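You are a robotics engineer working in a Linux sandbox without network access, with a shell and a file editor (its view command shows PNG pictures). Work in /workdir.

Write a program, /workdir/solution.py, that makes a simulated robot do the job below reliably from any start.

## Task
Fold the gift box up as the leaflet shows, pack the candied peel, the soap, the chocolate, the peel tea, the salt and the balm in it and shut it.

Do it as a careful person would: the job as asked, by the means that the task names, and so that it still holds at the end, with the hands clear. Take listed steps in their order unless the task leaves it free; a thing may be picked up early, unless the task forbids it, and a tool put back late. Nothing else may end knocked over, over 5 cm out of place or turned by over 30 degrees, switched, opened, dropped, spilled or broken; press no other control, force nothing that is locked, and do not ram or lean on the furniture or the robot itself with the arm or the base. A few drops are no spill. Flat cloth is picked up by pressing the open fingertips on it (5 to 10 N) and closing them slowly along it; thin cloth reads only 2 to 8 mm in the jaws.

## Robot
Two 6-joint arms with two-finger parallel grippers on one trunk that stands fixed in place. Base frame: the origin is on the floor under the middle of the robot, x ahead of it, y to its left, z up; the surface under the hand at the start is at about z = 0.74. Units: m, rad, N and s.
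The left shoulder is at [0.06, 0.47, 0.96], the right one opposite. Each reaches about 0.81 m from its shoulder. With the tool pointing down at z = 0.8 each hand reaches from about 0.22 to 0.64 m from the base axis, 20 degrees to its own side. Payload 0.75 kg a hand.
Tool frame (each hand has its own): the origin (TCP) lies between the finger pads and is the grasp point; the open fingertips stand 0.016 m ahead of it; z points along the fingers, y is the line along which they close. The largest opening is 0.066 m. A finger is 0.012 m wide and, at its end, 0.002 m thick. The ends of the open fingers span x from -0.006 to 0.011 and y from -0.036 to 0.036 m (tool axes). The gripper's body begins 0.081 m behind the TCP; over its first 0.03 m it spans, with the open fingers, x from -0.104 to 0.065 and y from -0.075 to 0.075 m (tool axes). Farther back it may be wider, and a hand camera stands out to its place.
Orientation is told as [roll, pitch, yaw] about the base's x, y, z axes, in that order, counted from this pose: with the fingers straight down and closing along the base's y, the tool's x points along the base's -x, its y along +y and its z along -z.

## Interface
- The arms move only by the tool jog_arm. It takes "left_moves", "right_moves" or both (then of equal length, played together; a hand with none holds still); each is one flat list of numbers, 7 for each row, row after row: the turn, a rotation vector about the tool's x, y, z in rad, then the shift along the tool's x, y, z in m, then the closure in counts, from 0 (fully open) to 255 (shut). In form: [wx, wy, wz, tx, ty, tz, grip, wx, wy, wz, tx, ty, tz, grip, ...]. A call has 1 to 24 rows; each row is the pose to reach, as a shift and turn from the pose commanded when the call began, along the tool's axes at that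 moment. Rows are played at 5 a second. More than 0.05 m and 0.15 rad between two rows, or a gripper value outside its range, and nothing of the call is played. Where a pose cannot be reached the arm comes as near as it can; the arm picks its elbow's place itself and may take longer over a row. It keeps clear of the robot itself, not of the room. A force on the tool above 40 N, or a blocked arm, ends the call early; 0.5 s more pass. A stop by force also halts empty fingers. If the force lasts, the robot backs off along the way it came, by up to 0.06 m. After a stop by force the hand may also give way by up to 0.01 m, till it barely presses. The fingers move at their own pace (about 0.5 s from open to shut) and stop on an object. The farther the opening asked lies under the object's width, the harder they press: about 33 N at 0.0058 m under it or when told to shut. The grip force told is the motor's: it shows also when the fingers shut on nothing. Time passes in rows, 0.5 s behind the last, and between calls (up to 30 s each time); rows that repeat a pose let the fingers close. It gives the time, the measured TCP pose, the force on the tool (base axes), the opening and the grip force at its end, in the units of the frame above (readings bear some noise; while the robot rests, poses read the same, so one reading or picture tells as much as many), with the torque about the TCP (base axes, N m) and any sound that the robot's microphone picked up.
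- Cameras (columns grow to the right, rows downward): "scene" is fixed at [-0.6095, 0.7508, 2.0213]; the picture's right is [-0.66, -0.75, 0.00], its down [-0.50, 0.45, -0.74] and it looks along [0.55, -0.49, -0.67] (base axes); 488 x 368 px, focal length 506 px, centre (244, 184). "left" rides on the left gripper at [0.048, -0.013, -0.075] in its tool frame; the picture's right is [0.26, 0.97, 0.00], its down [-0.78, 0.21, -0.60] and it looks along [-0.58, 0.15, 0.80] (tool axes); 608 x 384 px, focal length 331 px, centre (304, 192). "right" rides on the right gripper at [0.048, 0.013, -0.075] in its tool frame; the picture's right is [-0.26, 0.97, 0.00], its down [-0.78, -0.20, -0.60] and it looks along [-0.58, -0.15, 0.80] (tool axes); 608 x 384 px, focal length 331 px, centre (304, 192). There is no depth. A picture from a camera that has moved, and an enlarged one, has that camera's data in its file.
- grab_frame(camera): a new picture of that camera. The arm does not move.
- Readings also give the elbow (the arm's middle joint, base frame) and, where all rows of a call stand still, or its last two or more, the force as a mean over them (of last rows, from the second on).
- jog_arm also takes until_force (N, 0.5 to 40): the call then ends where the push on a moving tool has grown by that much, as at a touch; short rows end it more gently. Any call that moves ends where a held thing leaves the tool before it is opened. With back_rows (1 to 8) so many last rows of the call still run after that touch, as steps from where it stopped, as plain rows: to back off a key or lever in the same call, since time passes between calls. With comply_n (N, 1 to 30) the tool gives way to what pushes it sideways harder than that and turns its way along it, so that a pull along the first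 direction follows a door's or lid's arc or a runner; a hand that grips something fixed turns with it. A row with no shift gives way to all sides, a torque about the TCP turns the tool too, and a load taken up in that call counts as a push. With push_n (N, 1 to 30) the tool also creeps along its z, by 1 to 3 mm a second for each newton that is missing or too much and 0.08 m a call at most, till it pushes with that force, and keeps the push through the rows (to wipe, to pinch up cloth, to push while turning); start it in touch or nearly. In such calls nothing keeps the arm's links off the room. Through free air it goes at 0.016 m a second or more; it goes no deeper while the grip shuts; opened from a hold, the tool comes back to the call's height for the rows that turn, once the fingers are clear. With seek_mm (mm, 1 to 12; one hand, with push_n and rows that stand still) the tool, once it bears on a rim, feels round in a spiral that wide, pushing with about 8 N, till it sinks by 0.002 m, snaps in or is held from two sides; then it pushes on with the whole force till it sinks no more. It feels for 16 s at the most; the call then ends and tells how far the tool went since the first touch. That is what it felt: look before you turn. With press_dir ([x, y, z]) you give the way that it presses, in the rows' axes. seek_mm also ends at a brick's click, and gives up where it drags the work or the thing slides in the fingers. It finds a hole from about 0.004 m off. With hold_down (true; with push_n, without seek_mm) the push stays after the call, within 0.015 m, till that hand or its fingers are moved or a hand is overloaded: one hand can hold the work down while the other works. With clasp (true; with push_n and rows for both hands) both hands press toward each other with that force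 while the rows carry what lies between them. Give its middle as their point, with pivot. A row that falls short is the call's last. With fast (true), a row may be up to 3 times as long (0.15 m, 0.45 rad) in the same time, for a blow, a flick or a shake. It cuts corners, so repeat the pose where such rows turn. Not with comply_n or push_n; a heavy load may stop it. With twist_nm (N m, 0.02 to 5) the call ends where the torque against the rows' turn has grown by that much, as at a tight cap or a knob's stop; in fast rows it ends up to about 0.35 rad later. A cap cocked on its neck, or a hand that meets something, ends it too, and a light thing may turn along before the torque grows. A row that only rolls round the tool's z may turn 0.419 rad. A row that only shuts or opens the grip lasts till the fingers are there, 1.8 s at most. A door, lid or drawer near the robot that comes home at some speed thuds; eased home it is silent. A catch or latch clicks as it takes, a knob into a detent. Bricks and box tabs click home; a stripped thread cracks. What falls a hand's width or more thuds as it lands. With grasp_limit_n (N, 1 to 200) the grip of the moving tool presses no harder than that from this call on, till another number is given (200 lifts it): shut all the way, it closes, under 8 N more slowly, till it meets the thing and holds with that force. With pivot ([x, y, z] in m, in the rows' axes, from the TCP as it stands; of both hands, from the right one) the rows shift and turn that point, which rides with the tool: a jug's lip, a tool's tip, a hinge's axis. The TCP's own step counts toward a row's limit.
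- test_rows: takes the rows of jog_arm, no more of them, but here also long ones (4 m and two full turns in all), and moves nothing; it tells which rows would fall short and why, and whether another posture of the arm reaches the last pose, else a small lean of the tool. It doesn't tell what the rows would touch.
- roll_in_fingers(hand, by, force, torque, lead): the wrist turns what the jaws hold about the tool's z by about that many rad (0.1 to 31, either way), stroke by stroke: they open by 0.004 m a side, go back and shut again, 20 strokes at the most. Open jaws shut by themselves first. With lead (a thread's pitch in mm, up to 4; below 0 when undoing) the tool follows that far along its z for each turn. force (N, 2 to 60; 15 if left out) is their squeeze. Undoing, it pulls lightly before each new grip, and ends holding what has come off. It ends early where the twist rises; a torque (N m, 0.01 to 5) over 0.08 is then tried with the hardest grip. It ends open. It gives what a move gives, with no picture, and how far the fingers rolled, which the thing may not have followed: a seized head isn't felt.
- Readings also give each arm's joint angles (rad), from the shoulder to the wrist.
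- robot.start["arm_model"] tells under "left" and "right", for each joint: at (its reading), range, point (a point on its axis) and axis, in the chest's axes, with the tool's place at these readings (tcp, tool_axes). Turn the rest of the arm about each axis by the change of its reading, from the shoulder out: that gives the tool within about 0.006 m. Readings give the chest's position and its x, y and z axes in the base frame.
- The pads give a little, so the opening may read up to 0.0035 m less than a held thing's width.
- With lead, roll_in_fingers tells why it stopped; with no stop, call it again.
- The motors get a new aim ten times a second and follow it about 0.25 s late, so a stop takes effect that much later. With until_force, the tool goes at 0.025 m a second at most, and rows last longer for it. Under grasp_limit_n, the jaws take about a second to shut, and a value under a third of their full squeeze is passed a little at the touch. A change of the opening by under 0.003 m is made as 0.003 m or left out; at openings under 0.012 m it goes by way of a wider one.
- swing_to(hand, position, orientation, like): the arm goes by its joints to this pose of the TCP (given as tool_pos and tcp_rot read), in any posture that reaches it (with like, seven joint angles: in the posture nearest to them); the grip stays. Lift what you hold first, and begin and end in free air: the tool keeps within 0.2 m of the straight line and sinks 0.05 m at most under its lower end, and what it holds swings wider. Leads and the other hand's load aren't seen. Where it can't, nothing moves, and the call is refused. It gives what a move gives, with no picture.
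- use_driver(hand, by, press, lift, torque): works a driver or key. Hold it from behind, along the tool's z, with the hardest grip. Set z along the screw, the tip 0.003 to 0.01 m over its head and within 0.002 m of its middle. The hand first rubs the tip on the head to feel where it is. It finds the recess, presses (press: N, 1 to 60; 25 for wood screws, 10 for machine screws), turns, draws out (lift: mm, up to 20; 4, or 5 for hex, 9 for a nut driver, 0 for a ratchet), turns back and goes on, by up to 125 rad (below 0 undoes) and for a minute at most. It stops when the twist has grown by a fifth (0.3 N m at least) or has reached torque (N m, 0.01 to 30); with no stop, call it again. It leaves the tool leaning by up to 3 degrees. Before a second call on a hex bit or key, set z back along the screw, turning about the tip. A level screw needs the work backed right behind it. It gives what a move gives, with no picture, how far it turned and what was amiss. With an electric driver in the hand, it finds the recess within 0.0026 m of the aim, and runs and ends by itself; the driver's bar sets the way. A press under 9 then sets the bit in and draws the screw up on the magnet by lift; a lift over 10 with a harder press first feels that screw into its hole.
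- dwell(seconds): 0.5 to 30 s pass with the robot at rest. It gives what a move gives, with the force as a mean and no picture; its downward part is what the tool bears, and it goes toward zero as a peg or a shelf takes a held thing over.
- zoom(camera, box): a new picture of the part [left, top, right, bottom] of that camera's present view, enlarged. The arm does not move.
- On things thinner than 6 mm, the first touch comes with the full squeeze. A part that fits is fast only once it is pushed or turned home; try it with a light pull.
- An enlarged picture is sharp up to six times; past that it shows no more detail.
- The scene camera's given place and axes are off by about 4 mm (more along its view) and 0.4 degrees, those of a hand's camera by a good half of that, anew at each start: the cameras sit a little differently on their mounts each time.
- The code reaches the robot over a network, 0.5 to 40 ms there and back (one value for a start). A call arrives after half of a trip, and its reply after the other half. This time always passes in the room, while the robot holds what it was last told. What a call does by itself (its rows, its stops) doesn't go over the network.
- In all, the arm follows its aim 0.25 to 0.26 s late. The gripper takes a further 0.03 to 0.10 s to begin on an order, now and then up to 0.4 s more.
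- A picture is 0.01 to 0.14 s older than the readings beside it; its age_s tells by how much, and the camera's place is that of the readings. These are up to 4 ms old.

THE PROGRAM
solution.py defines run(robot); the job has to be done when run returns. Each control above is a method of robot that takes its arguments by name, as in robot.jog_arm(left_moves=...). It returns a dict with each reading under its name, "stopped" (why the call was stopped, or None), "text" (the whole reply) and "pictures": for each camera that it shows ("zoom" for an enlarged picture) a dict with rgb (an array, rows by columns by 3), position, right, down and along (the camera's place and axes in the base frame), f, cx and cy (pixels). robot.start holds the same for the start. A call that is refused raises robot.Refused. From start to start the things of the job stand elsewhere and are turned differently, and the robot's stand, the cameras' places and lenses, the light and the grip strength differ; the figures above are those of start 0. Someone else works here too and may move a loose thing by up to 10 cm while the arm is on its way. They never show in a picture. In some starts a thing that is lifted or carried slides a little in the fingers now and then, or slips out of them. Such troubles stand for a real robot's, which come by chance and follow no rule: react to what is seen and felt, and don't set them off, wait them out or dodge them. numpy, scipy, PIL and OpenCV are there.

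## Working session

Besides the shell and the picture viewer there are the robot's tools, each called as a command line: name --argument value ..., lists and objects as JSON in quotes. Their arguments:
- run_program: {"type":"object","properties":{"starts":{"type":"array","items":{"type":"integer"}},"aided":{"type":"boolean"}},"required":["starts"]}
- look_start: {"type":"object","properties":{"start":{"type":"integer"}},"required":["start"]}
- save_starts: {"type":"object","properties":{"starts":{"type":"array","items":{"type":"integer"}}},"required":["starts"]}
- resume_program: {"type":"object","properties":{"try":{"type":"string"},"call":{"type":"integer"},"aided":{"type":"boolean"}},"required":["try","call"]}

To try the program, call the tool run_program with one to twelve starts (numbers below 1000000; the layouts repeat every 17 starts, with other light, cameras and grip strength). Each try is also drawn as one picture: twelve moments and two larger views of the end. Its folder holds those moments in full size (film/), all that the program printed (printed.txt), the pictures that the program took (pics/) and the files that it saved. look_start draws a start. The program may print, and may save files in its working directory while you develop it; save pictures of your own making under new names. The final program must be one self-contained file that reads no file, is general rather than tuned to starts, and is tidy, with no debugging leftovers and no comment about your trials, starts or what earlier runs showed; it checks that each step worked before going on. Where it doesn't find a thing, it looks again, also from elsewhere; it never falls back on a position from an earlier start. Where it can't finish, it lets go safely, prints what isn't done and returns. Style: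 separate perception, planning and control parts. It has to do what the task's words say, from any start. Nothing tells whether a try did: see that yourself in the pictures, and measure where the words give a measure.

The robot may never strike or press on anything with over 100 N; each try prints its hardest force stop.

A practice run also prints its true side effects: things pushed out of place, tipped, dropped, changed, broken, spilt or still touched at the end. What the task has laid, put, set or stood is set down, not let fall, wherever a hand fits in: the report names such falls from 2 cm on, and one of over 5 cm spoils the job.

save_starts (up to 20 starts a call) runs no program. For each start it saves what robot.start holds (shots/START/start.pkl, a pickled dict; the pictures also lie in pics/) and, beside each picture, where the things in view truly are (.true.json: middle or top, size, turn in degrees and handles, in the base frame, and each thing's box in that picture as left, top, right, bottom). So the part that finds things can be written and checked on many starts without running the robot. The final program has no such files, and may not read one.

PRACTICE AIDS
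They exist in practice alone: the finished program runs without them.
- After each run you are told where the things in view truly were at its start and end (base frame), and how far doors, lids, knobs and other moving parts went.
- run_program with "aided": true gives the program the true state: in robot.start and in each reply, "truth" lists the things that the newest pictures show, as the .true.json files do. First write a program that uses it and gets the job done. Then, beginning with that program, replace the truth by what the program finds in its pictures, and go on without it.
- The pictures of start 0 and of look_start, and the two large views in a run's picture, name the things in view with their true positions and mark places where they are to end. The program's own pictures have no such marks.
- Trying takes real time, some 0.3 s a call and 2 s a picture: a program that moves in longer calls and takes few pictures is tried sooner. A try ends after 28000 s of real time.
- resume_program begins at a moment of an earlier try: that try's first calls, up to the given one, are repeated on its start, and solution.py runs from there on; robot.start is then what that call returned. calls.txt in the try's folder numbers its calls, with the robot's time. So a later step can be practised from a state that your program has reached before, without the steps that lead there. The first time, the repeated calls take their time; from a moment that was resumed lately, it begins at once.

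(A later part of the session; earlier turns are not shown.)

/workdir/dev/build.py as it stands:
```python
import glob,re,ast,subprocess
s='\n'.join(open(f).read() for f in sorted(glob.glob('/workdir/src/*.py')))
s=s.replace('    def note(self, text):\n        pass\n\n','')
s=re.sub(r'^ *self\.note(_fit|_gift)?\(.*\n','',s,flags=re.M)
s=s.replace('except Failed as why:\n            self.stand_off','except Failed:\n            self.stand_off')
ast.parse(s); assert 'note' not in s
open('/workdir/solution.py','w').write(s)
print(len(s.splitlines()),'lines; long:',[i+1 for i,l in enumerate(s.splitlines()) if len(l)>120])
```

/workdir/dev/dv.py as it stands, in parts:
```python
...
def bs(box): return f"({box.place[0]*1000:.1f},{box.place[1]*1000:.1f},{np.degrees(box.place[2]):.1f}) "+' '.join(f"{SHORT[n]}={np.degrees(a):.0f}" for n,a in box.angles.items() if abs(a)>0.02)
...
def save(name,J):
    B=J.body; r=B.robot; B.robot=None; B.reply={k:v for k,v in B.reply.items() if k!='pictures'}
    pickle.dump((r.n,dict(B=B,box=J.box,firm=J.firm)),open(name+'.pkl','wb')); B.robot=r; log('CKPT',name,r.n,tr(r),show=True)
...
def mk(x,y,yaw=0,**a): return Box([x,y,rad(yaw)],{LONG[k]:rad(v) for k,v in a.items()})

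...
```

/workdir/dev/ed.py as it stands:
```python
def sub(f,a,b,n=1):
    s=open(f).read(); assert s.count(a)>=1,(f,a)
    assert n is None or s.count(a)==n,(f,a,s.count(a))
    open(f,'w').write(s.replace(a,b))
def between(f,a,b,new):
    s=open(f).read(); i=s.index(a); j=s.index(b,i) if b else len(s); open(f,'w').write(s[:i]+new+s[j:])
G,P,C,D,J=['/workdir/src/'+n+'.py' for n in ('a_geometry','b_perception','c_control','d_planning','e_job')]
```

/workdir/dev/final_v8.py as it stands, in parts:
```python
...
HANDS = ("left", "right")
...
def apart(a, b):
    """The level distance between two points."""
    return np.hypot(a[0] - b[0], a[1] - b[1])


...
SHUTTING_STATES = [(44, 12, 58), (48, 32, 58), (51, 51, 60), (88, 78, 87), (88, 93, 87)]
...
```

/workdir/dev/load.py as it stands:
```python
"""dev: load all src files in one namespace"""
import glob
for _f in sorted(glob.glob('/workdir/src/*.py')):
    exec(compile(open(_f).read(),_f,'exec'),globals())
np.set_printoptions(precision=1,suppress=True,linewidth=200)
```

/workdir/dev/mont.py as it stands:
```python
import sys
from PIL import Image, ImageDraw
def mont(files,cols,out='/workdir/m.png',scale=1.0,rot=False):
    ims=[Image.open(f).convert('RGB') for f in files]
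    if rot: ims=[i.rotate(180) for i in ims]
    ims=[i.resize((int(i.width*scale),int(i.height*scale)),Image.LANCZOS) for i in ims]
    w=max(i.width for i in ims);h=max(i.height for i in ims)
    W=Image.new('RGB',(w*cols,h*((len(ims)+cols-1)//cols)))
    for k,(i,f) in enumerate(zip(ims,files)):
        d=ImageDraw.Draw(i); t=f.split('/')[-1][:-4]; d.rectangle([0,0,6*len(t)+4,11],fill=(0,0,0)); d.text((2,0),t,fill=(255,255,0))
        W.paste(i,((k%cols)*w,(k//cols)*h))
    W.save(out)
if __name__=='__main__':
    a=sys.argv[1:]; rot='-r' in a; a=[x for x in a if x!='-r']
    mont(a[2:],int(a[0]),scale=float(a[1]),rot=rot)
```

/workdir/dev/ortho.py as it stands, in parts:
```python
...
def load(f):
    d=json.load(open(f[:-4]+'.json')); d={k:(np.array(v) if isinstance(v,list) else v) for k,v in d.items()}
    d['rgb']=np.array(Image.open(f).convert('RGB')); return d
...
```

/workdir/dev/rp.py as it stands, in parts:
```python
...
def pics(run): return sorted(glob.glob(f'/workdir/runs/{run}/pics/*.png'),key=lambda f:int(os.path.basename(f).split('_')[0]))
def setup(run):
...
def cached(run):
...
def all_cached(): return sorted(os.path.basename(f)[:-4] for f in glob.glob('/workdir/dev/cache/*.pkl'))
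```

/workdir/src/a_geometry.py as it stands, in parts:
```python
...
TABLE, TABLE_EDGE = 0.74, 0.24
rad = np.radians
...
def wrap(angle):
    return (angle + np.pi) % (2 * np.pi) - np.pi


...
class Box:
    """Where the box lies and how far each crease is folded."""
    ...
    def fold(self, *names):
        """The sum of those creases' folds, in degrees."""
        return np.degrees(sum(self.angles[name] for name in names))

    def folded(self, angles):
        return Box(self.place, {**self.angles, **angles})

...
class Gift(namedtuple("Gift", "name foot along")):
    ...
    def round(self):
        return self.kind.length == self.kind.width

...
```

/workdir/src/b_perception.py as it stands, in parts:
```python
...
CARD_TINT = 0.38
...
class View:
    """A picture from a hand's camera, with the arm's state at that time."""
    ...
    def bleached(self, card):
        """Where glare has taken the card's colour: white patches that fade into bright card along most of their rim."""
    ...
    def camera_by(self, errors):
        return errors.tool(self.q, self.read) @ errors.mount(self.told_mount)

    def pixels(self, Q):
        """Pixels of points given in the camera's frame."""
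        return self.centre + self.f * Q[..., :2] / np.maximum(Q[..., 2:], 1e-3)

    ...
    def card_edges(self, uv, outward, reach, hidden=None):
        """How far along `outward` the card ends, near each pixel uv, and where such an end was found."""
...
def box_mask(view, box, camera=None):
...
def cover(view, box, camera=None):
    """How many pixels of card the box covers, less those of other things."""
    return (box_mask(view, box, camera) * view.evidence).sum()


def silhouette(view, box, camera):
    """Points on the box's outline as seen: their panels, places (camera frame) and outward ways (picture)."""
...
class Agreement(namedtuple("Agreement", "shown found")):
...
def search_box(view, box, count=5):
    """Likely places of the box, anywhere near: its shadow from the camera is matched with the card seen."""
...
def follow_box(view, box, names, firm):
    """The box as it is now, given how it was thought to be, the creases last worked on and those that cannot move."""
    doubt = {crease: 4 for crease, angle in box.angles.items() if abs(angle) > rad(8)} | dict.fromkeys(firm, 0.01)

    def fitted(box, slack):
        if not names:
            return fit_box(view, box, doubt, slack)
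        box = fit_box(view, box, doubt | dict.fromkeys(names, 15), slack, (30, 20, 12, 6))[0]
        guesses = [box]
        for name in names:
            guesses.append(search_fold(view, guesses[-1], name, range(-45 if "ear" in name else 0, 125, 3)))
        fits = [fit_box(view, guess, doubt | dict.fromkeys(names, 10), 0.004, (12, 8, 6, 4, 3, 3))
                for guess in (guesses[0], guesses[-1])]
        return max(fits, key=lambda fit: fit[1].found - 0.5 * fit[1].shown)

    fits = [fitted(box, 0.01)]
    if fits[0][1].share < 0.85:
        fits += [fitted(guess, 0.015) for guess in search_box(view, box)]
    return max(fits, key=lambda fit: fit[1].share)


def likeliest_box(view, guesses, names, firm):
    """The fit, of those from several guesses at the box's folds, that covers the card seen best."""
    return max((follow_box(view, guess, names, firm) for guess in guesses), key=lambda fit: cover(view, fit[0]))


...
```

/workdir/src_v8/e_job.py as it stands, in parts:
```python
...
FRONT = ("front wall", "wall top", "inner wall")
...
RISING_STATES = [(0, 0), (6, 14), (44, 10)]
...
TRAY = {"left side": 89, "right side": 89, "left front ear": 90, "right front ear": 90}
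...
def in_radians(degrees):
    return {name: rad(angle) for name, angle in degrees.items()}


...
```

```bash
cd /workdir/dev && cat > an_bl4.py <<'E'
from rp import *
from mont import mont
rows=pickle.load(open('/tmp/bl.pkl','rb'))
early=sorted([r for r in rows if r[3]<=0 and r[0]>300],reverse=True); late=sorted([r for r in rows if r[3]>0 and r[0]>300],reverse=True)
sel=early[::8][:18]+late[::24][:12]
for k,r in enumerate(sel):
    v=cached(r[1])[0](r[2]); b=v.bleached(v.tint>0.6*CARD_TINT)&(v.hidden==0); im=v.rgb.copy(); im[b]=(255,0,255); Image.fromarray(im).save(f'/tmp/o{k}.png')
mont([f'/tmp/o{j}.png' for j in range(len(sel))],5,scale=0.48)
E
python3 an_bl4.py
```

```text
(no output)
```

View /workdir/m.png

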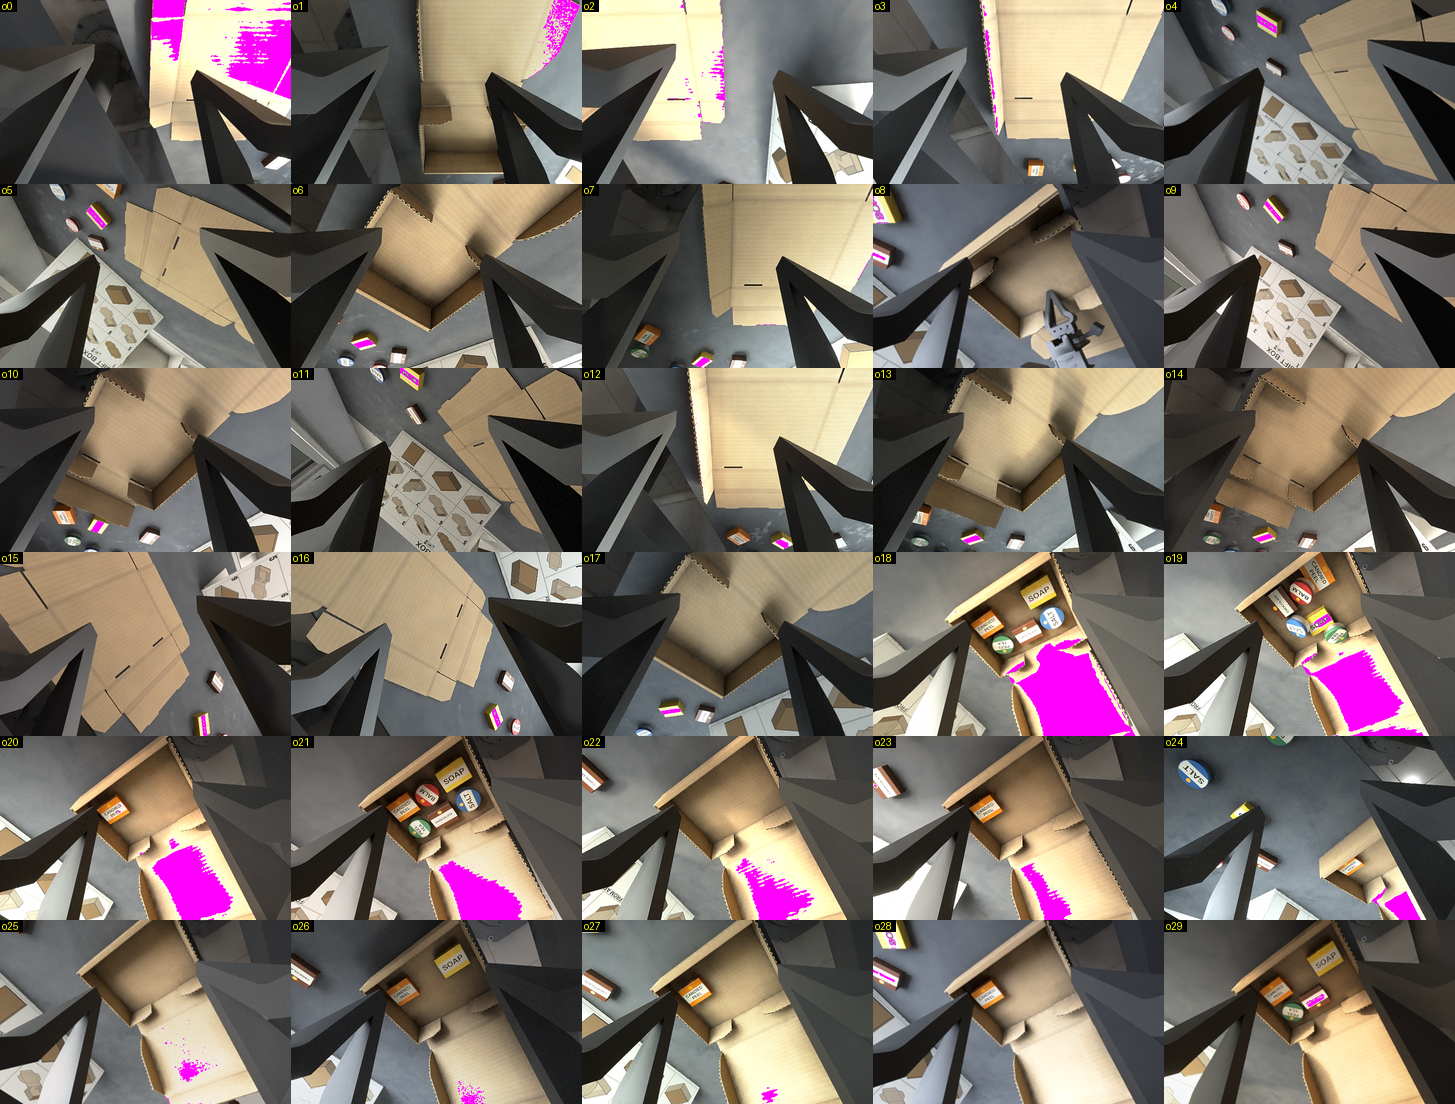

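```bash
cd /workdir/dev && python3 - <<'E'
from ed import *
sub(P,'''    fits = [fitted(box, 0.01)]
    if fits[0][1].share < 0.85:
        fits += [fitted(guess, 0.015) for guess in search_box(view, box)]
    return max(fits, key=lambda fit: fit[1].share)
''','''    def merit(fit):
        """A box looks much the same from all four sides, so one that seems to have spun must agree far better."""
        return fit[1].share - 0.25 * (abs(wrap(fit[0].place[2] - box.place[2])) > rad(45))

    fits = [fitted(box, 0.01)]
    if fits[0][1].share < 0.85:
        fits += [fitted(guess, 0.015) for guess in search_box(view, box)]
    return max(fits, key=merit)
''')
E
cat > an_reg.py <<'E'
import sys,time
from rp import *
import load
firm=(*FRONT,*TRAY)
base=dict(LS=89,RS=89,LFE=90,RFE=90,LBE=83,RBE=83,FW=90,WT=85,IW=95,LW=88,RW=88,FLAP=55)
new_bl=View.bleached
def back(box,w,l,f=None): return box.folded(in_radians({'back wall':w,'lid':l}|({'lid flap':f} if f else {})))
def aim(v): c=v.camera; return c[:3,3]+c[:3,2]*(TABLE-c[2,3])/c[2,2]
out=[]
for run in all_cached()[int(sys.argv[1])::2]:
    view,fs,c=cached(run)
    last=max(k for k,f in enumerate(fs) if 'left' in os.path.basename(f))
    box=likeliest_box(view(fs[last]),[mk(0.36,-0.02,0,**base)],(),firm)[0]
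    v0=view(fs[last+1])
    opens=[f for f in fs[last+1:last+7] if abs(view(f).camera[:3,2]@v0.camera[:3,2])>0.99][:4]
    for f in opens:
        for gain in (1.0,1.25):
            for mode in ('old','new'):
                v=view(f,gain)
                nb=int((new_bl(v,v.tint>0.6*CARD_TINT)&(v.hidden==0)).sum())
                View.bleached=new_bl if mode=='new' else (lambda s,c:c)
                if mode=='old' and nb<1000: View.bleached=new_bl; continue
                fits=[follow_box(v,back(box,*s),['back wall','lid'],firm) for s in RISING_STATES]
                out.append(dict(run=run,f=f,gain=gain,mode=mode,nb=nb,fits=[(b.place,b.fold('back wall'),b.fold('lid'),a.share,cover(v,b)) for b,a in fits]))
                View.bleached=new_bl
    pickle.dump(out,open(f'/tmp/reg{sys.argv[1]}.pkl','wb'))
E
cat > an_reg2.py <<'E'
import pickle,numpy as np,os,collections
R=sum((pickle.load(open(f'/tmp/reg{k}.pkl','rb')) for k in (0,1)),[])
def good(f): return np.hypot(f[0][0]-.36,f[0][1]+.02)<0.02 and abs(f[0][2])<0.1 and 31<f[1]<62 and 42<f[1]+f[2]<70
for rule in ('cover','share+cover'):
    C=collections.Counter(); bad=[]
    for r in R:
        fs=r['fits']; m=max(f[3] for f in fs)
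        f=max((f for f in fs if rule=='cover' or f[3]>m-0.15),key=lambda f:f[4])
        k=('ok' if good(f) else 'BAD')+('>.75' if f[3]>.75 else '>.65' if f[3]>.65 else '>.5' if f[3]>.5 else 'low')
        C[r['mode'],r['gain'],k]+=1
        if not good(f) and r['mode']=='new': bad.append((r['run'],os.path.basename(r['f']),r['gain'],r['nb'],[(np.round(x[0],3).tolist(),round(x[1]),round(x[2]),round(float(x[3]),2),int(x[4])) for x in fs]))
    print(rule); [print('  ',k,v) for k,v in sorted(C.items())]
    if rule=='cover': [print(b) for b in bad[:14]]
E
export OMP_NUM_THREADS=1 OPENBLAS_NUM_THREADS=1; time (timeout 560 python3 an_reg.py 0 & timeout 560 python3 an_reg.py 1; wait); python3 an_reg2.py
```

```text
cover
   ('new', 1.0, 'ok>.5') 2
   ('new', 1.0, 'ok>.65') 20
   ('new', 1.0, 'ok>.75') 105
   ('new', 1.25, 'BAD>.5') 1
   ('new', 1.25, 'ok>.5') 3
   ('new', 1.25, 'ok>.65') 26
   ('new', 1.25, 'ok>.75') 97
   ('old', 1.0, 'BAD>.5') 6
   ('old', 1.0, 'BAD>.65') 2
   ('old', 1.0, 'ok>.65') 4
   ('old', 1.0, 'ok>.75') 25
   ('old', 1.25, 'BAD>.5') 11
   ('old', 1.25, 'BAD>.65') 15
   ('old', 1.25, 'BAD>.75') 2
   ('old', 1.25, 'ok>.5') 1
   ('old', 1.25, 'ok>.65') 6
   ('old', 1.25, 'ok>.75') 20
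('114_start504', '820_right.png', 1.25, 553, [([0.358, -0.018, 0.034], 118, 93, 0.58, 32815), ([0.358, -0.018, 0.035], 118, 101, 0.57, 32765), ([0.358, -0.018, 0.038], 49, 7, 0.66, 8217)])
share+cover
   ('new', 1.0, 'ok>.5') 2
   ('new', 1.0, 'ok>.65') 20
   ('new', 1.0, 'ok>.75') 105
   ('new', 1.25, 'BAD>.5') 1
   ('new', 1.25, 'ok>.5') 3
   ('new', 1.25, 'ok>.65') 26
   ('new', 1.25, 'ok>.75') 97
   ('old', 1.0, 'BAD>.75') 1
   ('old', 1.0, 'ok>.65') 5
   ('old', 1.0, 'ok>.75') 31
   ('old', 1.25, 'BAD>.5') 5
   ('old', 1.25, 'BAD>.65') 5
   ('old', 1.25, 'BAD>.75') 5
   ('old', 1.25, 'ok>.5') 1
   ('old', 1.25, 'ok>.65') 7
   ('old', 1.25, 'ok>.75') 32
real	4m25.746s
user	8m31.676s
sys	0m0.928s
```

```bash
cd /workdir/dev && cat > an_vote.py <<'E'
from rp import *
import sys
base=dict(LS=89,RS=89,LFE=90,RFE=90,LBE=83,RBE=83,FW=90,WT=85,IW=95,LW=88,RW=88,FLAP=55)
lid=mk(0.36,-0.02,0,BW=44,LID=10,**base)
res=[]
for run in all_cached()[int(sys.argv[1])::2]:
    view,fs,c=cached(run)
    cal=[x for x in pics(run) if not os.path.basename(x).startswith('000')][:14]
    last=max(k for k,f in enumerate(fs) if 'left' in os.path.basename(f))
    for f,box in [(f,Box(c['place'])) for f in cal]+[(f,lid) for f in fs[last+1:-2]]:
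        for gain in (1.0,1.25,1.5):
            v=view(f,gain); card=v.tint>0.6*CARD_TINT
            green = cv2.GaussianBlur(v.rgb[..., 1], (0, 0), 1.0); bright = green > 0.8 * green.max(); white = bright & ~card
            count, patches = cv2.connectedComponents(np.uint8(white))
            rims = cv2.dilate(np.float32(patches), np.ones((5, 5))).astype(int) * (~white & (v.hidden == 0))
            n=np.bincount(rims.ravel(),None,count); b=np.bincount(rims.ravel(),bright.ravel(),count)
            area=np.bincount(patches.ravel(),(v.hidden==0).ravel(),count); ins=np.bincount(patches.ravel(),(box_mask(v,box)*(v.hidden==0)).ravel(),count)
            for k in np.nonzero(area>2500)[0]:
                if k: res.append((gain,area[k],ins[k]/area[k],b[k]/max(n[k],1)))
pickle.dump(res,open(f'/tmp/vote{sys.argv[1]}.pkl','wb'))
E
export OMP_NUM_THREADS=1 OPENBLAS_NUM_THREADS=1; python3 an_vote.py 0 & python3 an_vote.py 1; wait
python3 - <<'E'
import pickle,numpy as np
R=np.array(sum((pickle.load(open(f'/tmp/vote{k}.pkl','rb')) for k in (0,1)),[]))
for g in (1,1.25,1.5):
    for name,m in (('on box ',R[:,2]>0.8),('mixed  ',(R[:,2]<=0.8)&(R[:,2]>0.2)),('off box',R[:,2]<=0.2)):
        print(g,name,np.histogram(R[m&(R[:,0]==g),3],np.arange(0,1.01,.1))[0])
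E
cat > an_low.py <<'E'
from rp import *
from mont import mont
R=sum((pickle.load(open(f'/tmp/reg{k}.pkl','rb')) for k in (0,1)),[])
firm=(*FRONT,*TRAY)
base=dict(LS=89,RS=89,LFE=90,RFE=90,LBE=83,RBE=83,FW=90,WT=85,IW=95,LW=88,RW=88,FLAP=55)
R=sorted((r for r in R if r['mode']=='new' and r['gain']==1),key=lambda r:max(f[3] for f in r['fits']))
seen=set(); k=0
for r in R:
    if r['run'] in seen or k>=6: continue
    seen.add(r['run']); f=max(r['fits'],key=lambda f:f[4]); v=cached(r['run'])[0](r['f'])
    b,a=follow_box(v,mk(f[0][0],f[0][1],np.degrees(f[0][2]),BW=f[1],LID=f[2],**base),(),firm); print(r['run'],round(f[3],2),bs(b),a.shown,a.found)
    _,Q,o=silhouette(v,b,v.camera); uv=v.pixels(Q); off,found,vis=v.card_edges(uv,o,3); im=v.rgb.copy()
    for p,x,fo,vi in zip(uv,off,found,vis):
        if vi: cv2.circle(im,tuple(int(t) for t in p),1,(0,255,0) if fo and abs(x)<1.5 else (0,128,255) if fo else (255,0,0),-1)
    Image.fromarray(im).save(f'/tmp/o{k}.png'); k+=1
mont([f'/tmp/o{j}.png' for j in range(k)],3,scale=0.8)
E
python3 an_low.py
```

```text
1 on box  [  0   0   0   0   0   3   1   5   7 142]
1 mixed   [0 0 0 0 0 0 0 0 0 0]
1 off box [928  55  26  29  25   2   0   0   0   0]
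1.25 on box  [  2   1   1   0   6   9  26  21  49 199]
1.25 mixed   [0 2 2 3 4 2 3 0 1 1]
1.25 off box [900 180 113  69  58  13   3   0   0   0]
1.5 on box  [  3   2   8  10  16  21  59  50  77 250]
1.5 mixed   [ 4  6 18 31 43 41 27 11  1  0]
1.5 off box [1001  258  197  121   97   42    8    0    1    1]
117_start521 0.64 (358.5,-22.6,0.3) RS=89 LS=89 RBE=84 LBE=83 RFE=90 LFE=90 FW=90 WT=85 IW=95 BW=42 LID=12 RW=88 LW=88 FLAP=55 222 141
109_start300 0.65 (361.5,-19.1,1.3) RS=89 LS=89 RBE=84 LBE=83 RFE=90 LFE=90 FW=90 WT=85 IW=95 BW=41 LID=11 RW=91 LW=88 FLAP=55 218 148
118_start525 0.65 (360.3,-19.5,0.4) RS=89 LS=89 RBE=84 LBE=83 RFE=90 LFE=90 FW=90 WT=85 IW=95 BW=43 LID=7 RW=89 LW=94 FLAP=55 336 223
109_start309 0.67 (360.7,-20.8,0.6) RS=89 LS=89 RBE=84 LBE=83 RFE=90 LFE=90 FW=90 WT=85 IW=95 BW=42 LID=8 RW=89 LW=88 FLAP=55 218 145
117_start519 0.66 (357.9,-20.5,1.9) RS=89 LS=89 RBE=84 LBE=83 RFE=90 LFE=90 FW=90 WT=85 IW=95 BW=44 LID=7 RW=90 LW=88 FLAP=55 218 143
118_start7004 0.68 (362.5,-20.5,0.2) RS=89 LS=89 RBE=84 LBE=83 RFE=90 LFE=90 FW=90 WT=85 IW=95 BW=43 LID=8 RW=88 LW=88 FLAP=55 221 149
```

View /workdir/m.png

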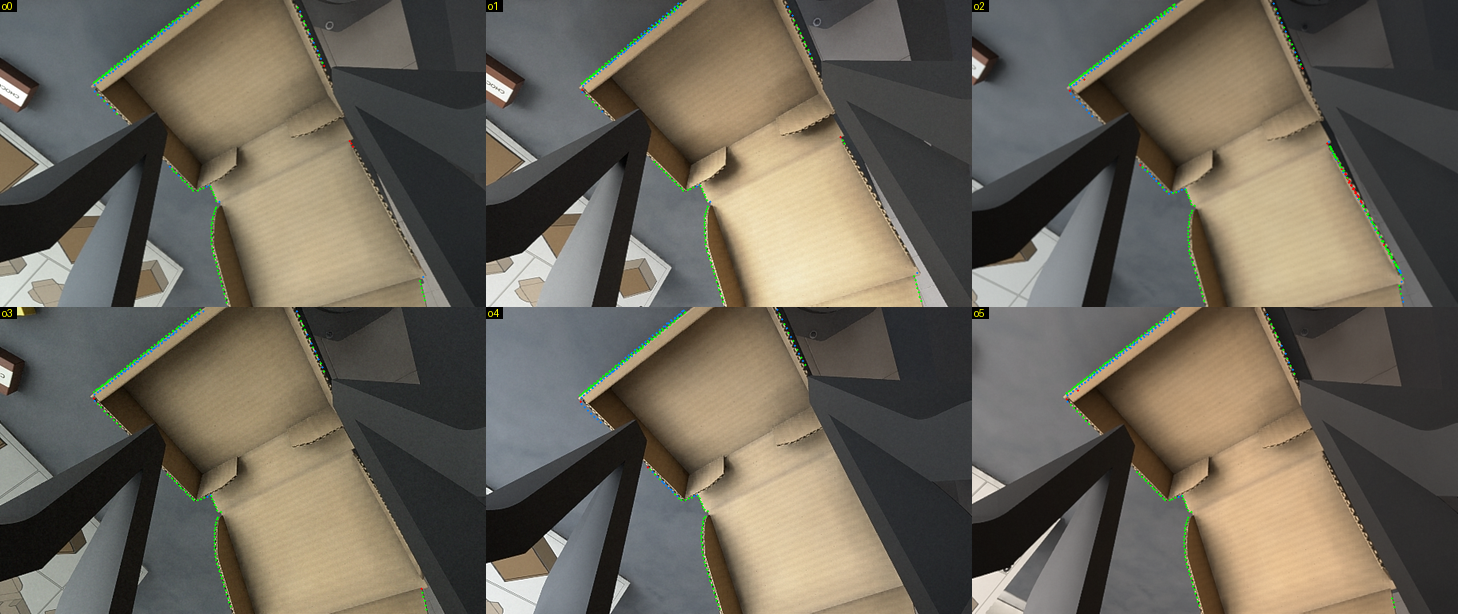

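```bash
cd /workdir/dev && python3 - <<'E'
from ed import *
between(P,'        card = self.tint > 0.6 * CARD_TINT\n','    def camera_by(','''        card = self.tint > 0.6 * CARD_TINT
        return (np.where(card, 1, self.bleached(card)) * (1 - self.hidden)).astype(np.float32)

    def bleached(self, card):
        """From -1 to 1, how surely a pixel is card turned white by glare, which unlike paper fades out at its rim."""
        green = cv2.GaussianBlur(self.rgb[..., 1], (0, 0), 1.0)
        bright = green > 0.8 * green.max()
        white = bright & ~card
        count, patches = cv2.connectedComponents(np.uint8(white))
        rims = cv2.dilate(np.float32(patches), np.ones((5, 5))).astype(int) * (~white & (self.hidden == 0))
        fading = np.bincount(rims[bright], minlength=count) / (np.bincount(rims.ravel(), minlength=count) + 1)
        return np.where(white, np.clip(8 * (fading[patches] - 0.45), -1, 1), -1)

''')
E
sed -i "s/for mode in ('old','new'):/for mode in ('new',):/; s/(new_bl(v,v.tint>0.6\*CARD_TINT)&/((new_bl(v,v.tint>0.6*CARD_TINT)>0)\&/; s/for gain in (1.0,1.25):/for gain in (1.0,1.25,1.5):/" an_reg.py
export OMP_NUM_THREADS=1 OPENBLAS_NUM_THREADS=1; time (timeout 560 python3 an_reg.py 0 & timeout 560 python3 an_reg.py 1; wait); python3 an_reg2.py | cut -c1-250
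```

```text
cover
   ('new', 1.0, 'ok>.5') 2
   ('new', 1.0, 'ok>.65') 20
   ('new', 1.0, 'ok>.75') 105
   ('new', 1.25, 'BADlow') 1
   ('new', 1.25, 'ok>.5') 3
   ('new', 1.25, 'ok>.65') 26
   ('new', 1.25, 'ok>.75') 97
   ('new', 1.5, 'BAD>.5') 3
   ('new', 1.5, 'BAD>.65') 2
   ('new', 1.5, 'BAD>.75') 1
   ('new', 1.5, 'BADlow') 6
   ('new', 1.5, 'ok>.5') 3
   ('new', 1.5, 'ok>.65') 28
   ('new', 1.5, 'ok>.75') 84
('114_start504', '817_right.png', 1.5, 50804, [([0.359, -0.009, 0.013], 84, 0, 0.5, 85921), ([0.358, -0.009, 0.013], 66, 19, 0.48, 85632), ([0.359, -0.009, 0.009], 54, -1, 0.73, 81719)])
('114_start504', '820_right.png', 1.25, 585, [([0.358, -0.018, 0.035], 74, 123, 0.46, 34219), ([0.358, -0.018, 0.035], 39, 23, 0.5, 32997), ([0.358, -0.018, 0.038], 49, 7, 0.66, 32970)])
('114_start504', '820_right.png', 1.5, 3874, [([0.358, -0.006, 3.154], 86, 92, 0.72, 30165), ([0.357, -0.007, 0.013], 118, 94, 0.55, 30682), ([0.359, -0.007, 0.005], 35, 22, 0.7, 22053)])
('114_start504', '824_right.png', 1.5, 52805, [([0.356, -0.012, 0.119], 90, 0, 0.25, 74108), ([0.356, -0.011, 0.117], 64, 11, 0.25, 70306), ([0.356, -0.012, 0.116], 61, 7, 0.31, 69355)])
('117_start514', '850_right.png', 1.5, 41094, [([0.358, -0.019, 0.031], 85, 0, 0.52, 91773), ([0.358, -0.019, 0.031], 67, 19, 0.52, 90979), ([0.359, -0.018, 0.012], 37, 16, 0.63, 84724)])
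('117_start514', '854_right.png', 1.5, 36949, [([0.359, -0.018, 0.001], 87, 2, 0.7, 79225), ([0.359, -0.018, 0.002], 29, 27, 0.83, 73167), ([0.359, -0.018, 0.003], 37, 14, 0.82, 73241)])
('118_start526', '961_right.png', 1.5, 49358, [([0.361, -0.02, 0.071], 78, 0, 0.34, 50564), ([0.363, -0.011, -0.026], 54, 25, 0.38, 49392), ([0.361, -0.02, 0.071], 59, -2, 0.48, 50029)])
('118_start526', '965_right.png', 1.5, 50389, [([0.358, -0.012, 0.103], 90, 0, 0.23, 71917), ([0.358, -0.013, 0.108], 71, 11, 0.23, 68448), ([0.358, -0.013, 0.106], 61, 8, 0.26, 66454)])
('118_start7006', '867_right.png', 1.5, 55529, [([0.359, -0.016, 0.021], 69, -3, 0.49, 53675), ([0.357, -0.016, 0.014], 43, 15, 0.81, 52194), ([0.358, -0.016, 0.022], 45, 13, 0.73, 52385)])
('118_start7006', '870_right.png', 1.5, 522, [([0.36, -0.018, 0.046], 123, 91, 0.53, 28547), ([0.36, -0.018, 0.049], 49, 10, 0.58, 7536), ([0.36, -0.018, 0.05], 50, 8, 0.6, 7542)])
('109_start303', '888_right.png', 1.5, 36254, [([0.361, -0.004, -0.004], 63, -11, 0.79, 72030), ([0.361, -0.004, -0.003], 49, 11, 0.72, 71921), ([0.361, -0.004, -0.005], 58, -4, 0.74, 72020)])
('114_start503', '800_right.png', 1.5, 34970, [([0.358, -0.019, 0.111], 61, -3, 0.44, 78182), ([0.358, -0.019, 0.111], 56, 4, 0.43, 78102), ([0.358, -0.019, 0.111], 60, -1, 0.43, 78138)])
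('118_start7003', '881_right.png', 1.5, 591, [([0.358, -0.02, 0.014], 122, 93, 0.73, 37391), ([0.358, -0.02, 0.014], 122, 93, 0.73, 37460), ([0.358, -0.02, 0.014], 122, 93, 0.73, 37444)])
share+cover
   ('new', 1.0, 'ok>.5') 2
   ('new', 1.0, 'ok>.65') 20
   ('new', 1.0, 'ok>.75') 105
   ('new', 1.25, 'ok>.5') 3
   ('new', 1.25, 'ok>.65') 27
   ('new', 1.25, 'ok>.75') 97
   ('new', 1.5, 'BAD>.5') 2
   ('new', 1.5, 'BAD>.65') 3
   ('new', 1.5, 'BAD>.75') 1
   ('new', 1.5, 'BADlow') 4
   ('new', 1.5, 'ok>.5') 3
   ('new', 1.5, 'ok>.65') 30
   ('new', 1.5, 'ok>.75') 84
real	5m14.838s
user	9m49.509s
sys	0m1.063s
```

```bash
cd /workdir/dev && cat > an_reg3.py <<'E'
"""calibration, shut check and half shut fits: new code against v8"""
import sys,importlib.util
from rp import *
sp=importlib.util.spec_from_file_location('v8','/workdir/dev/final_v8.py'); v8=importlib.util.module_from_spec(sp); sys.modules['v8']=v8; sp.loader.exec_module(v8)
firm=(*FRONT,*TRAY)
base=dict(LS=89,RS=89,LFE=90,RFE=90,LBE=83,RBE=83,FW=90,WT=85,IW=95,LW=88,RW=88,FLAP=55)
def back(box,w,l,f=None): return box.folded(in_radians({'back wall':w,'lid':l}|({'lid flap':f} if f else {})))
def old(v):
    o=v8.View.__new__(v8.View); o.__dict__.update({k:x for k,x in v.__dict__.items() if k!='evidence'}); return o
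worst=0; n=0
for run in all_cached()[int(sys.argv[1])::2]:
    view,fs,c=cached(run)
    _,_,err,b=setup(run); d=max(apart(b.place,c['place']),max(abs(err[h].values-c['e'][h]).max() for h in HANDS)); worst=max(worst,d)
    last=max(k for k,f in enumerate(fs) if 'left' in os.path.basename(f))
    box=likeliest_box(view(fs[last]),[mk(0.36,-0.02,0,**base)],(),firm)[0]
    for f,G_,names in ((fs[-2],[back(box,89,62)],['lid']),(fs[-1],[back(box,*s) for s in SHUTTING_STATES],['back wall','lid'])):
        v=view(f); a,sa=likeliest_box(v,G_,names,firm); o,so=v8.likeliest_box(old(v),G_,names,firm); n+=1
        if apart(a.place,o.place)>0.0005 or abs(a.fold('back wall','lid')-o.fold('back wall','lid'))>1 or sa.share<0.75: print(run,os.path.basename(f),a.place*1000,a.fold('back wall','lid').round(),round(sa.share,2),'| old',o.place*1000,o.fold('back wall','lid').round(),round(so.share,2))
print('calibration differs by at most',worst,'fits',n)
E
export OMP_NUM_THREADS=1 OPENBLAS_NUM_THREADS=1; (timeout 560 python3 an_reg3.py 0 & timeout 560 python3 an_reg3.py 1; wait)
```

```text
109_start309 1107_right.png [360.2 -22.4  -6. ] 183.0 0.87 | old [ 359.7  -21.2 3135.8] 194.0 0.82
114_start503 1089_right.png [357.2 -20.5  -1.3] 178.0 0.91 | old [ 356.8  -19.5 3143.5] 203.0 0.78
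117_start513 1186_right.png [358.7 -18.7 -12.9] 178.0 0.87 | old [ 358.5  -16.3 3132.4] 208.0 0.86
117_start517 1115_right.png [358.1 -21.7 -37.2] 178.0 0.88 | old [ 357.9  -19.4 3099.4] 197.0 0.88
117_start523 1207_right.png [362.6 -14.2   7.5] 178.0 0.9 | old [ 362.3  -12.6 3151.8] 196.0 0.84
118_start7007 1185_right.png [359.  -17.3 -15.4] 178.0 0.92 | old [ 358.5  -15.4 3129. ] 194.0 0.82
calibration differs by at most 1.328333496472111e-05 fits 46
109_start302 1062_right.png [360.7 -19.5  10.8] 178.0 0.92 | old [ 360.1  -18.1 3155.1] 193.0 0.8
114_start500 1153_right.png [357.8 -27.5   1.9] 178.0 0.91 | old [ 357.5  -25.8 3145. ] 209.0 0.81
114_start506 1115_right.png [363.5 -18.6  -5.4] 178.0 0.86 | old [ 363.4  -16.2 3129.6] 198.0 0.81
117_start520 1234_right.png [356.  -18.7  -4.3] 178.0 0.86 | old [ 355.6  -16.7 3134.9] 196.0 0.85
calibration differs by at most 2.2374299538582658e-05 fits 46
```

```bash
cd /workdir/dev && cat > an_reg4.py <<'E'
import sys
from rp import *
firm=(*FRONT,*TRAY)
base=dict(LS=89,RS=89,LFE=90,RFE=90,LBE=83,RBE=83,FW=90,WT=85,IW=95,LW=88,RW=88,FLAP=55)
def back(box,w,l,f=None): return box.folded(in_radians({'back wall':w,'lid':l}|({'lid flap':f} if f else {})))
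o=[]
for run in all_cached()[int(sys.argv[1])::2]:
    view,fs,c=cached(run)
    last=max(k for k,f in enumerate(fs) if 'left' in os.path.basename(f))
    box=likeliest_box(view(fs[last]),[mk(0.36,-0.02,0,**base)],(),firm)[0]
    h,sh=likeliest_box(view(fs[-2]),[back(box,89,62)],['lid'],firm)
    a,sa=likeliest_box(view(fs[-1]),[back(h,*s) for s in SHUTTING_STATES],['back wall','lid'],firm)
    o.append(f"{run[9:]}:{h.fold('back wall','lid'):.0f}/{a.fold('back wall','lid'):.0f}/{np.degrees(a.place[2]):.0f}/{sa.share:.2f}")
print(' '.join(o))
E
export OMP_NUM_THREADS=1 OPENBLAS_NUM_THREADS=1; (timeout 560 python3 an_reg4.py 0 & timeout 560 python3 an_reg4.py 1; wait)
```

```text
300:148/178/0/0.88 302:149/178/1/0.92 305:148/182/-1/0.89 307:148/182/-1/0.87 310:149/178/-2/0.96 500:149/178/0/0.91 502:148/178/-2/0.92 504:149/178/-1/0.89 506:149/182/-0/0.87 508:148/178/-1/0.94 510:148/178/-1/0.88 512:147/183/-0/0.89 514:148/178/-1/0.90 516:149/178/-0/0.88 518:146/178/-0/0.94 520:149/178/-0/0.87 522:148/178/-2/0.88 524:149/178/-1/0.87 526:149/178/-1/0.89 528:148/178/-2/0.86 7002:148/178/0/0.91 7004:148/178/-0/0.90 7006:150/178/0/0.90
301:149/178/-0/0.89 303:147/178/-2/0.90 306:149/178/-2/0.88 309:148/183/-0/0.87 311:149/178/-2/0.91 501:148/178/-1/0.90 503:149/178/-0/0.91 505:149/183/-1/0.87 507:148/178/-1/0.84 509:149/178/0/0.87 511:148/178/-2/0.88 513:149/184/-1/0.84 515:149/178/-2/0.86 517:148/178/-2/0.88 519:148/178/-0/0.86 521:149/178/-1/0.90 523:149/178/0/0.90 525:148/178/-1/0.89 527:149/178/0/0.94 7001:147/178/-0/0.87 7003:149/176/-0/0.88 7005:148/179/-0/0.89 7007:149/178/-1/0.92
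```

```bash
cd /workdir && python3 dev/build.py && cp solution.py dev/final_v9.py && rm -rf src_v9 && cp -r src src_v9 && diff dev/final_v8.py solution.py; awk 'length>120' solution.py | wc -l; python3 -c "import solution"
```

```text
2064 lines; long: []
449c449,460
<         return (np.where(self.tint > 0.6 * CARD_TINT, 1, -1) * (1 - self.hidden)).astype(np.float32)
---
>         card = self.tint > 0.6 * CARD_TINT
>         return (np.where(card, 1, self.bleached(card)) * (1 - self.hidden)).astype(np.float32)
> 
>     def bleached(self, card):
>         """From -1 to 1, how surely a pixel is card turned white by glare, which unlike paper fades out at its rim."""
>         green = cv2.GaussianBlur(self.rgb[..., 1], (0, 0), 1.0)
>         bright = green > 0.8 * green.max()
>         white = bright & ~card
>         count, patches = cv2.connectedComponents(np.uint8(white))
>         rims = cv2.dilate(np.float32(patches), np.ones((5, 5))).astype(int) * (~white & (self.hidden == 0))
>         fading = np.bincount(rims[bright], minlength=count) / (np.bincount(rims.ravel(), minlength=count) + 1)
>         return np.where(white, np.clip(8 * (fading[patches] - 0.45), -1, 1), -1)
671a683,686
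>     def merit(fit):
>         """A box looks much the same from all four sides, so one that seems to have spun must agree far better."""
>         return fit[1].share - 0.25 * (abs(wrap(fit[0].place[2] - box.place[2])) > rad(45))
> 
675c690
<     return max(fits, key=lambda fit: fit[1].share)
---
>     return max(fits, key=merit)
0
```

run_program --starts '[7003,7008,7009,7010,7011,7012,7013,7014,7015,7016,7017,7020]'

```text
start 7003: the program ran to its end; ended at 1741 s after 1094 calls; force stops 0; side effects: none; picture: runs/119_start7003/film.png
truly, at the start (base frame, m): gift box middle [0.45, 0.056, 0.741], turned -10.0 degrees; candied peel middle [0.372, -0.277, 0.749], turned -108.0 degrees; gift box inside top [0.45, 0.058, 0.743], turned -10.0 degrees; soap middle [0.462, -0.286, 0.749], turned -101.0 degrees; chocolate middle [0.545, -0.204, 0.748], turned -91.0 degrees; peel tea middle [0.298, -0.327, 0.749], turned -92.0 degrees; salt middle [0.442, -0.394, 0.749], turned -105.0 degrees; balm middle [0.617, -0.294, 0.748], turned -106.0 degrees; gift box left side middle [0.328, 0.077, 0.741], turned to 0.0 degrees (shut 90.0, open 0.0); gift box left front ear middle [0.309, -0.028, 0.741], turned to -0.0 degrees (shut 90.0, open 0.0); gift box front wall middle [0.431, -0.052, 0.741], turned to -0.0 degrees (shut 90.0, open 0.0); gift box wall top middle [0.426, -0.082, 0.741], turned to -0.0 degrees (shut 90.0, open 0.0); gift box left back ear middle [0.347, 0.183, 0.741], turned to 0.0 degrees (shut 90.0, open 0.0); gift box inner wall middle [0.42, -0.112, 0.741], turned to -0.0 degrees (shut 90.0, open 0.0); gift box back wall middle [0.469, 0.164, 0.741], turned to -0.0 degrees (shut 90.0, open 0.0); gift box right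 side middle [0.572, 0.034, 0.741], turned to 0.0 degrees (shut 90.0, open 0.0)
truly, at the end (base frame, m): gift box middle [0.357, -0.018, 0.741], turned -1.0 degrees; candied peel middle [0.418, -0.043, 0.752], turned -179.0 degrees; gift box inside top [0.357, -0.017, 0.743], turned -1.0 degrees; soap middle [0.303, -0.045, 0.752], turned 180.0 degrees; chocolate middle [0.361, 0.016, 0.751], turned 180.0 degrees; peel tea middle [0.416, 0.013, 0.752], turned -63.0 degrees; salt middle [0.303, 0.012, 0.752], turned -115.0 degrees; balm middle [0.359, -0.04, 0.751], turned -154.0 degrees; gift box wall top middle [0.356, -0.097, 0.797], turned to 88.7 degrees (shut 90.0, open 0.0); gift box front wall middle [0.356, -0.1, 0.769], turned to 89.5 degrees (shut 90.0, open 0.0); gift box inner wall middle [0.356, -0.093, 0.77], turned to 90.5 degrees (shut 90.0, open 0.0); gift box back wall middle [0.359, 0.064, 0.769], turned to 87.8 degrees (shut 90.0, open 0.0); gift box left back ear middle [0.291, 0.061, 0.769], turned to 89.6 degrees (shut 90.0, open 0.0); gift box right back ear middle [0.426, 0.059, 0.769], turned to 89.5 degrees (shut 90.0, open 0.0); gift box lid middle [0.358, -0.011, 0.794], turned to 93.8 degrees (shut 90.0, open 0.0); gift box left side middle [0.261, -0.017, 0.769], turned to 89.5 degrees (shut 90.0, open 0.0)
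truly, parts that move: gift box left side turns from 90 (shut) to 0 (open) degrees: 0 at the start, 0 to 145.6 on the way, 89.5 at the end; gift box left front ear turns from 90 (shut) to 0 (open) degrees: -0 at the start, -22 to 154.9 on the way, 89.6 at the end; gift box front wall turns from 90 (shut) to 0 (open) degrees: -0 at the start, -3.6 to 90.6 on the way, 89.5 at the end; gift box wall top turns from 90 (shut) to 0 (open) degrees: -0 at the start, -0.2 to 90.3 on the way, 88.7 at the end; gift box left back ear turns from 90 (shut) to 0 (open) degrees: 0 at the start, -22.2 to 155.5 on the way, 89.6 at the end; gift box inner wall turns from 90 (shut) to 0 (open) degrees: -0 at the start, -0 to 132.4 on the way, 90.5 at the end; gift box back wall turns from 90 (shut) to 0 (open) degrees: -0 at the start, -0.6 to 90.5 on the way, 87.8 at the end; gift box right side turns from 90 (shut) to 0 (open) degrees: 0 at the start, 0 to 151.4 on the way, 89.2 at the end
The box is folded, packed and shut.

start 7008: the program ran to its end; ended at 1756 s after 1107 calls; force stops 0; side effects: none; picture: runs/119_start7008/film.png
truly, at the start (base frame, m): gift box middle [0.423, 0.055, 0.741], turned 22.0 degrees; candied peel middle [0.307, -0.187, 0.749], turned -95.0 degrees; gift box inside top [0.422, 0.057, 0.743], turned 22.0 degrees; soap middle [0.443, -0.245, 0.749], turned -67.0 degrees; chocolate middle [0.544, -0.182, 0.748], turned -108.0 degrees; peel tea middle [0.327, -0.365, 0.749], turned -91.0 degrees; salt middle [0.472, -0.333, 0.749], turned -110.0 degrees; balm middle [0.607, -0.383, 0.748], turned -98.0 degrees; gift box left side middle [0.307, 0.009, 0.741], turned to 0.0 degrees (shut 90.0, open 0.0); gift box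 left front ear middle [0.347, -0.091, 0.741], turned to -0.0 degrees (shut 90.0, open 0.0); gift box left back ear middle [0.268, 0.109, 0.741], turned to 0.0 degrees (shut 90.0, open 0.0); gift box front wall middle [0.463, -0.046, 0.741], turned to -0.0 degrees (shut 90.0, open 0.0); gift box back wall middle [0.382, 0.157, 0.741], turned to -0.0 degrees (shut 90.0, open 0.0); gift box wall top middle [0.474, -0.075, 0.741], turned to -0.0 degrees (shut 90.0, open 0.0); gift box left lid wing middle [0.237, 0.214, 0.741], turned to 0.0 degrees (shut 90.0, open 0.0); gift box inner wall middle [0.486, -0.103, 0.741], turned to -0.0 degrees (shut 90.0, open 0.0)
truly, at the end (base frame, m): gift box middle [0.358, -0.02, 0.741], turned 1.0 degrees; candied peel middle [0.415, -0.045, 0.752], turned -178.0 degrees; gift box inside top [0.358, -0.018, 0.743], turned 1.0 degrees; soap middle [0.303, -0.049, 0.752], turned -178.0 degrees; chocolate middle [0.355, 0.011, 0.751], turned -179.0 degrees; peel tea middle [0.417, 0.012, 0.752], turned -53.0 degrees; salt middle [0.302, 0.008, 0.752], turned -127.0 degrees; gift box wall top middle [0.359, -0.099, 0.797], turned to 88.5 degrees (shut 90.0, open 0.0); gift box front wall middle [0.359, -0.102, 0.769], turned to 89.5 degrees (shut 90.0, open 0.0); gift box inner wall middle [0.359, -0.095, 0.77], turned to 90.8 degrees (shut 90.0, open 0.0); gift box back wall middle [0.357, 0.062, 0.769], turned to 87.8 degrees (shut 90.0, open 0.0); gift box left back ear middle [0.289, 0.057, 0.769], turned to 89.6 degrees (shut 90.0, open 0.0); gift box right back ear middle [0.424, 0.059, 0.769], turned to 89.6 degrees (shut 90.0, open 0.0); gift box lid middle [0.358, -0.013, 0.794], turned to 93.9 degrees (shut 90.0, open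 0.0); gift box left side middle [0.261, -0.021, 0.769], turned to 89.5 degrees (shut 90.0, open 0.0); gift box right side middle [0.454, -0.019, 0.769], turned to 89.5 degrees (shut 90.0, open 0.0)
truly, parts that move: gift box left side turns from 90 (shut) to 0 (open) degrees: 0 at the start, 0 to 148.2 on the way, 89.5 at the end; gift box left front ear turns from 90 (shut) to 0 (open) degrees: -0 at the start, -27.8 to 155.9 on the way, 89.6 at the end; gift box left back ear turns from 90 (shut) to 0 (open) degrees: 0 at the start, -28.1 to 154.4 on the way, 89.6 at the end; gift box front wall turns from 90 (shut) to 0 (open) degrees: -0 at the start, -2.6 to 90.6 on the way, 89.5 at the end; gift box back wall turns from 90 (shut) to 0 (open) degrees: -0 at the start, -1.4 to 90.5 on the way, 87.8 at the end; gift box wall top turns from 90 (shut) to 0 (open) degrees: -0 at the start, -0.1 to 89.9 on the way, 88.5 at the end; gift box left lid wing turns from 90 (shut) to 0 (open) degrees: 0 at the start, -0.2 to 157.2 on the way, 92.3 at the end; gift box inner wall turns from 90 (shut) to 0 (open) degrees: -0 at the start, -0 to 128.7 on the way, 90.8 at the end
The box is folded, packed and shut.

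start 7009: the program ran to its end; ended at 1580 s after 972 calls; force stops 0; side effects: none; picture: runs/119_start7009/film.png
truly, at the start (base frame, m): gift box middle [0.437, 0.055, 0.741], turned -17.0 degrees; candied peel middle [0.417, -0.326, 0.749], turned -83.0 degrees; gift box inside top [0.437, 0.056, 0.743], turned -17.0 degrees; soap middle [0.416, -0.241, 0.749], turned -87.0 degrees; peel tea middle [0.304, -0.327, 0.749], turned -110.0 degrees; salt middle [0.482, -0.343, 0.749], turned -89.0 degrees; balm middle [0.474, -0.428, 0.748], turned -95.0 degrees; gift box left front ear middle [0.286, -0.011, 0.741], turned to -0.0 degrees (shut 90.0, open 0.0); gift box front wall middle [0.404, -0.049, 0.741], turned to -0.0 degrees (shut 90.0, open 0.0); gift box wall top middle [0.395, -0.079, 0.741], turned to -0.0 degrees (shut 90.0, open 0.0); gift box left side middle [0.318, 0.092, 0.741], turned to 0.0 degrees (shut 90.0, open 0.0); gift box inner wall middle [0.386, -0.108, 0.741], turned to -0.0 degrees (shut 90.0, open 0.0); gift box right front ear middle [0.523, -0.085, 0.741], turned to -0.0 degrees (shut 90.0, open 0.0); gift box left back ear middle [0.351, 0.195, 0.741], turned to 0.0 degrees (shut 90.0, open 0.0); gift box back wall middle [0.469, 0.159, 0.741], turned to -0.0 degrees (shut 90.0, open 0.0); gift box right side middle [0.555, 0.018, 0.741], turned to 0.0 degrees (shut 90.0, open 0.0)
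truly, at the end (base frame, m): gift box middle [0.361, -0.016, 0.741], turned 0.0 degrees; candied peel middle [0.417, -0.042, 0.752], turned -179.0 degrees; gift box inside top [0.361, -0.014, 0.743], turned 0.0 degrees; soap middle [0.305, -0.041, 0.752], turned -178.0 degrees; chocolate middle [0.362, 0.018, 0.751], turned 180.0 degrees; peel tea middle [0.42, 0.013, 0.752], turned -82.0 degrees; salt middle [0.303, 0.014, 0.752], turned -105.0 degrees; balm middle [0.362, -0.04, 0.751], turned -101.0 degrees; gift box wall top middle [0.36, -0.094, 0.797], turned to 89.0 degrees (shut 90.0, open 0.0); gift box front wall middle [0.36, -0.098, 0.769], turned to 89.5 degrees (shut 90.0, open 0.0); gift box inner wall middle [0.36, -0.09, 0.77], turned to 90.3 degrees (shut 90.0, open 0.0); gift box back wall middle [0.361, 0.067, 0.769], turned to 87.8 degrees (shut 90.0, open 0.0); gift box left back ear middle [0.294, 0.063, 0.769], turned to 89.5 degrees (shut 90.0, open 0.0); gift box right back ear middle [0.429, 0.062, 0.769], turned to 89.5 degrees (shut 90.0, open 0.0); gift box lid middle [0.361, -0.009, 0.795], turned to 93.4 degrees (shut 90.0, open 0.0); gift box left side middle [0.264, -0.015, 0.769], turned to 89.5 degrees (shut 90.0, open 0.0)
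truly, parts that move: gift box left front ear turns from 90 (shut) to 0 (open) degrees: -0 at the start, -26.7 to 155.1 on the way, 89.6 at the end; gift box front wall turns from 90 (shut) to 0 (open) degrees: -0 at the start, -1.6 to 90.5 on the way, 89.5 at the end; gift box wall top turns from 90 (shut) to 0 (open) degrees: -0 at the start, -0.4 to 90.9 on the way, 89 at the end; gift box left side turns from 90 (shut) to 0 (open) degrees: 0 at the start, 0 to 147.3 on the way, 89.5 at the end; gift box inner wall turns from 90 (shut) to 0 (open) degrees: -0 at the start, -0 to 135 on the way, 90.3 at the end; gift box right front ear turns from 90 (shut) to 0 (open) degrees: -0 at the start, -35.8 to 153.6 on the way, 89.6 at the end; gift box left back ear turns from 90 (shut) to 0 (open) degrees: 0 at the start, -27 to 155.4 on the way, 89.5 at the end; gift box back wall turns from 90 (shut) to 0 (open) degrees: -0 at the start, -0.5 to 90.5 on the way, 87.8 at the end
The box is folded, packed and shut.

start 7010: the program ran to its end; ended at 1719 s after 1058 calls; force stops 0; side effects: none; picture: runs/119_start7010/film.png
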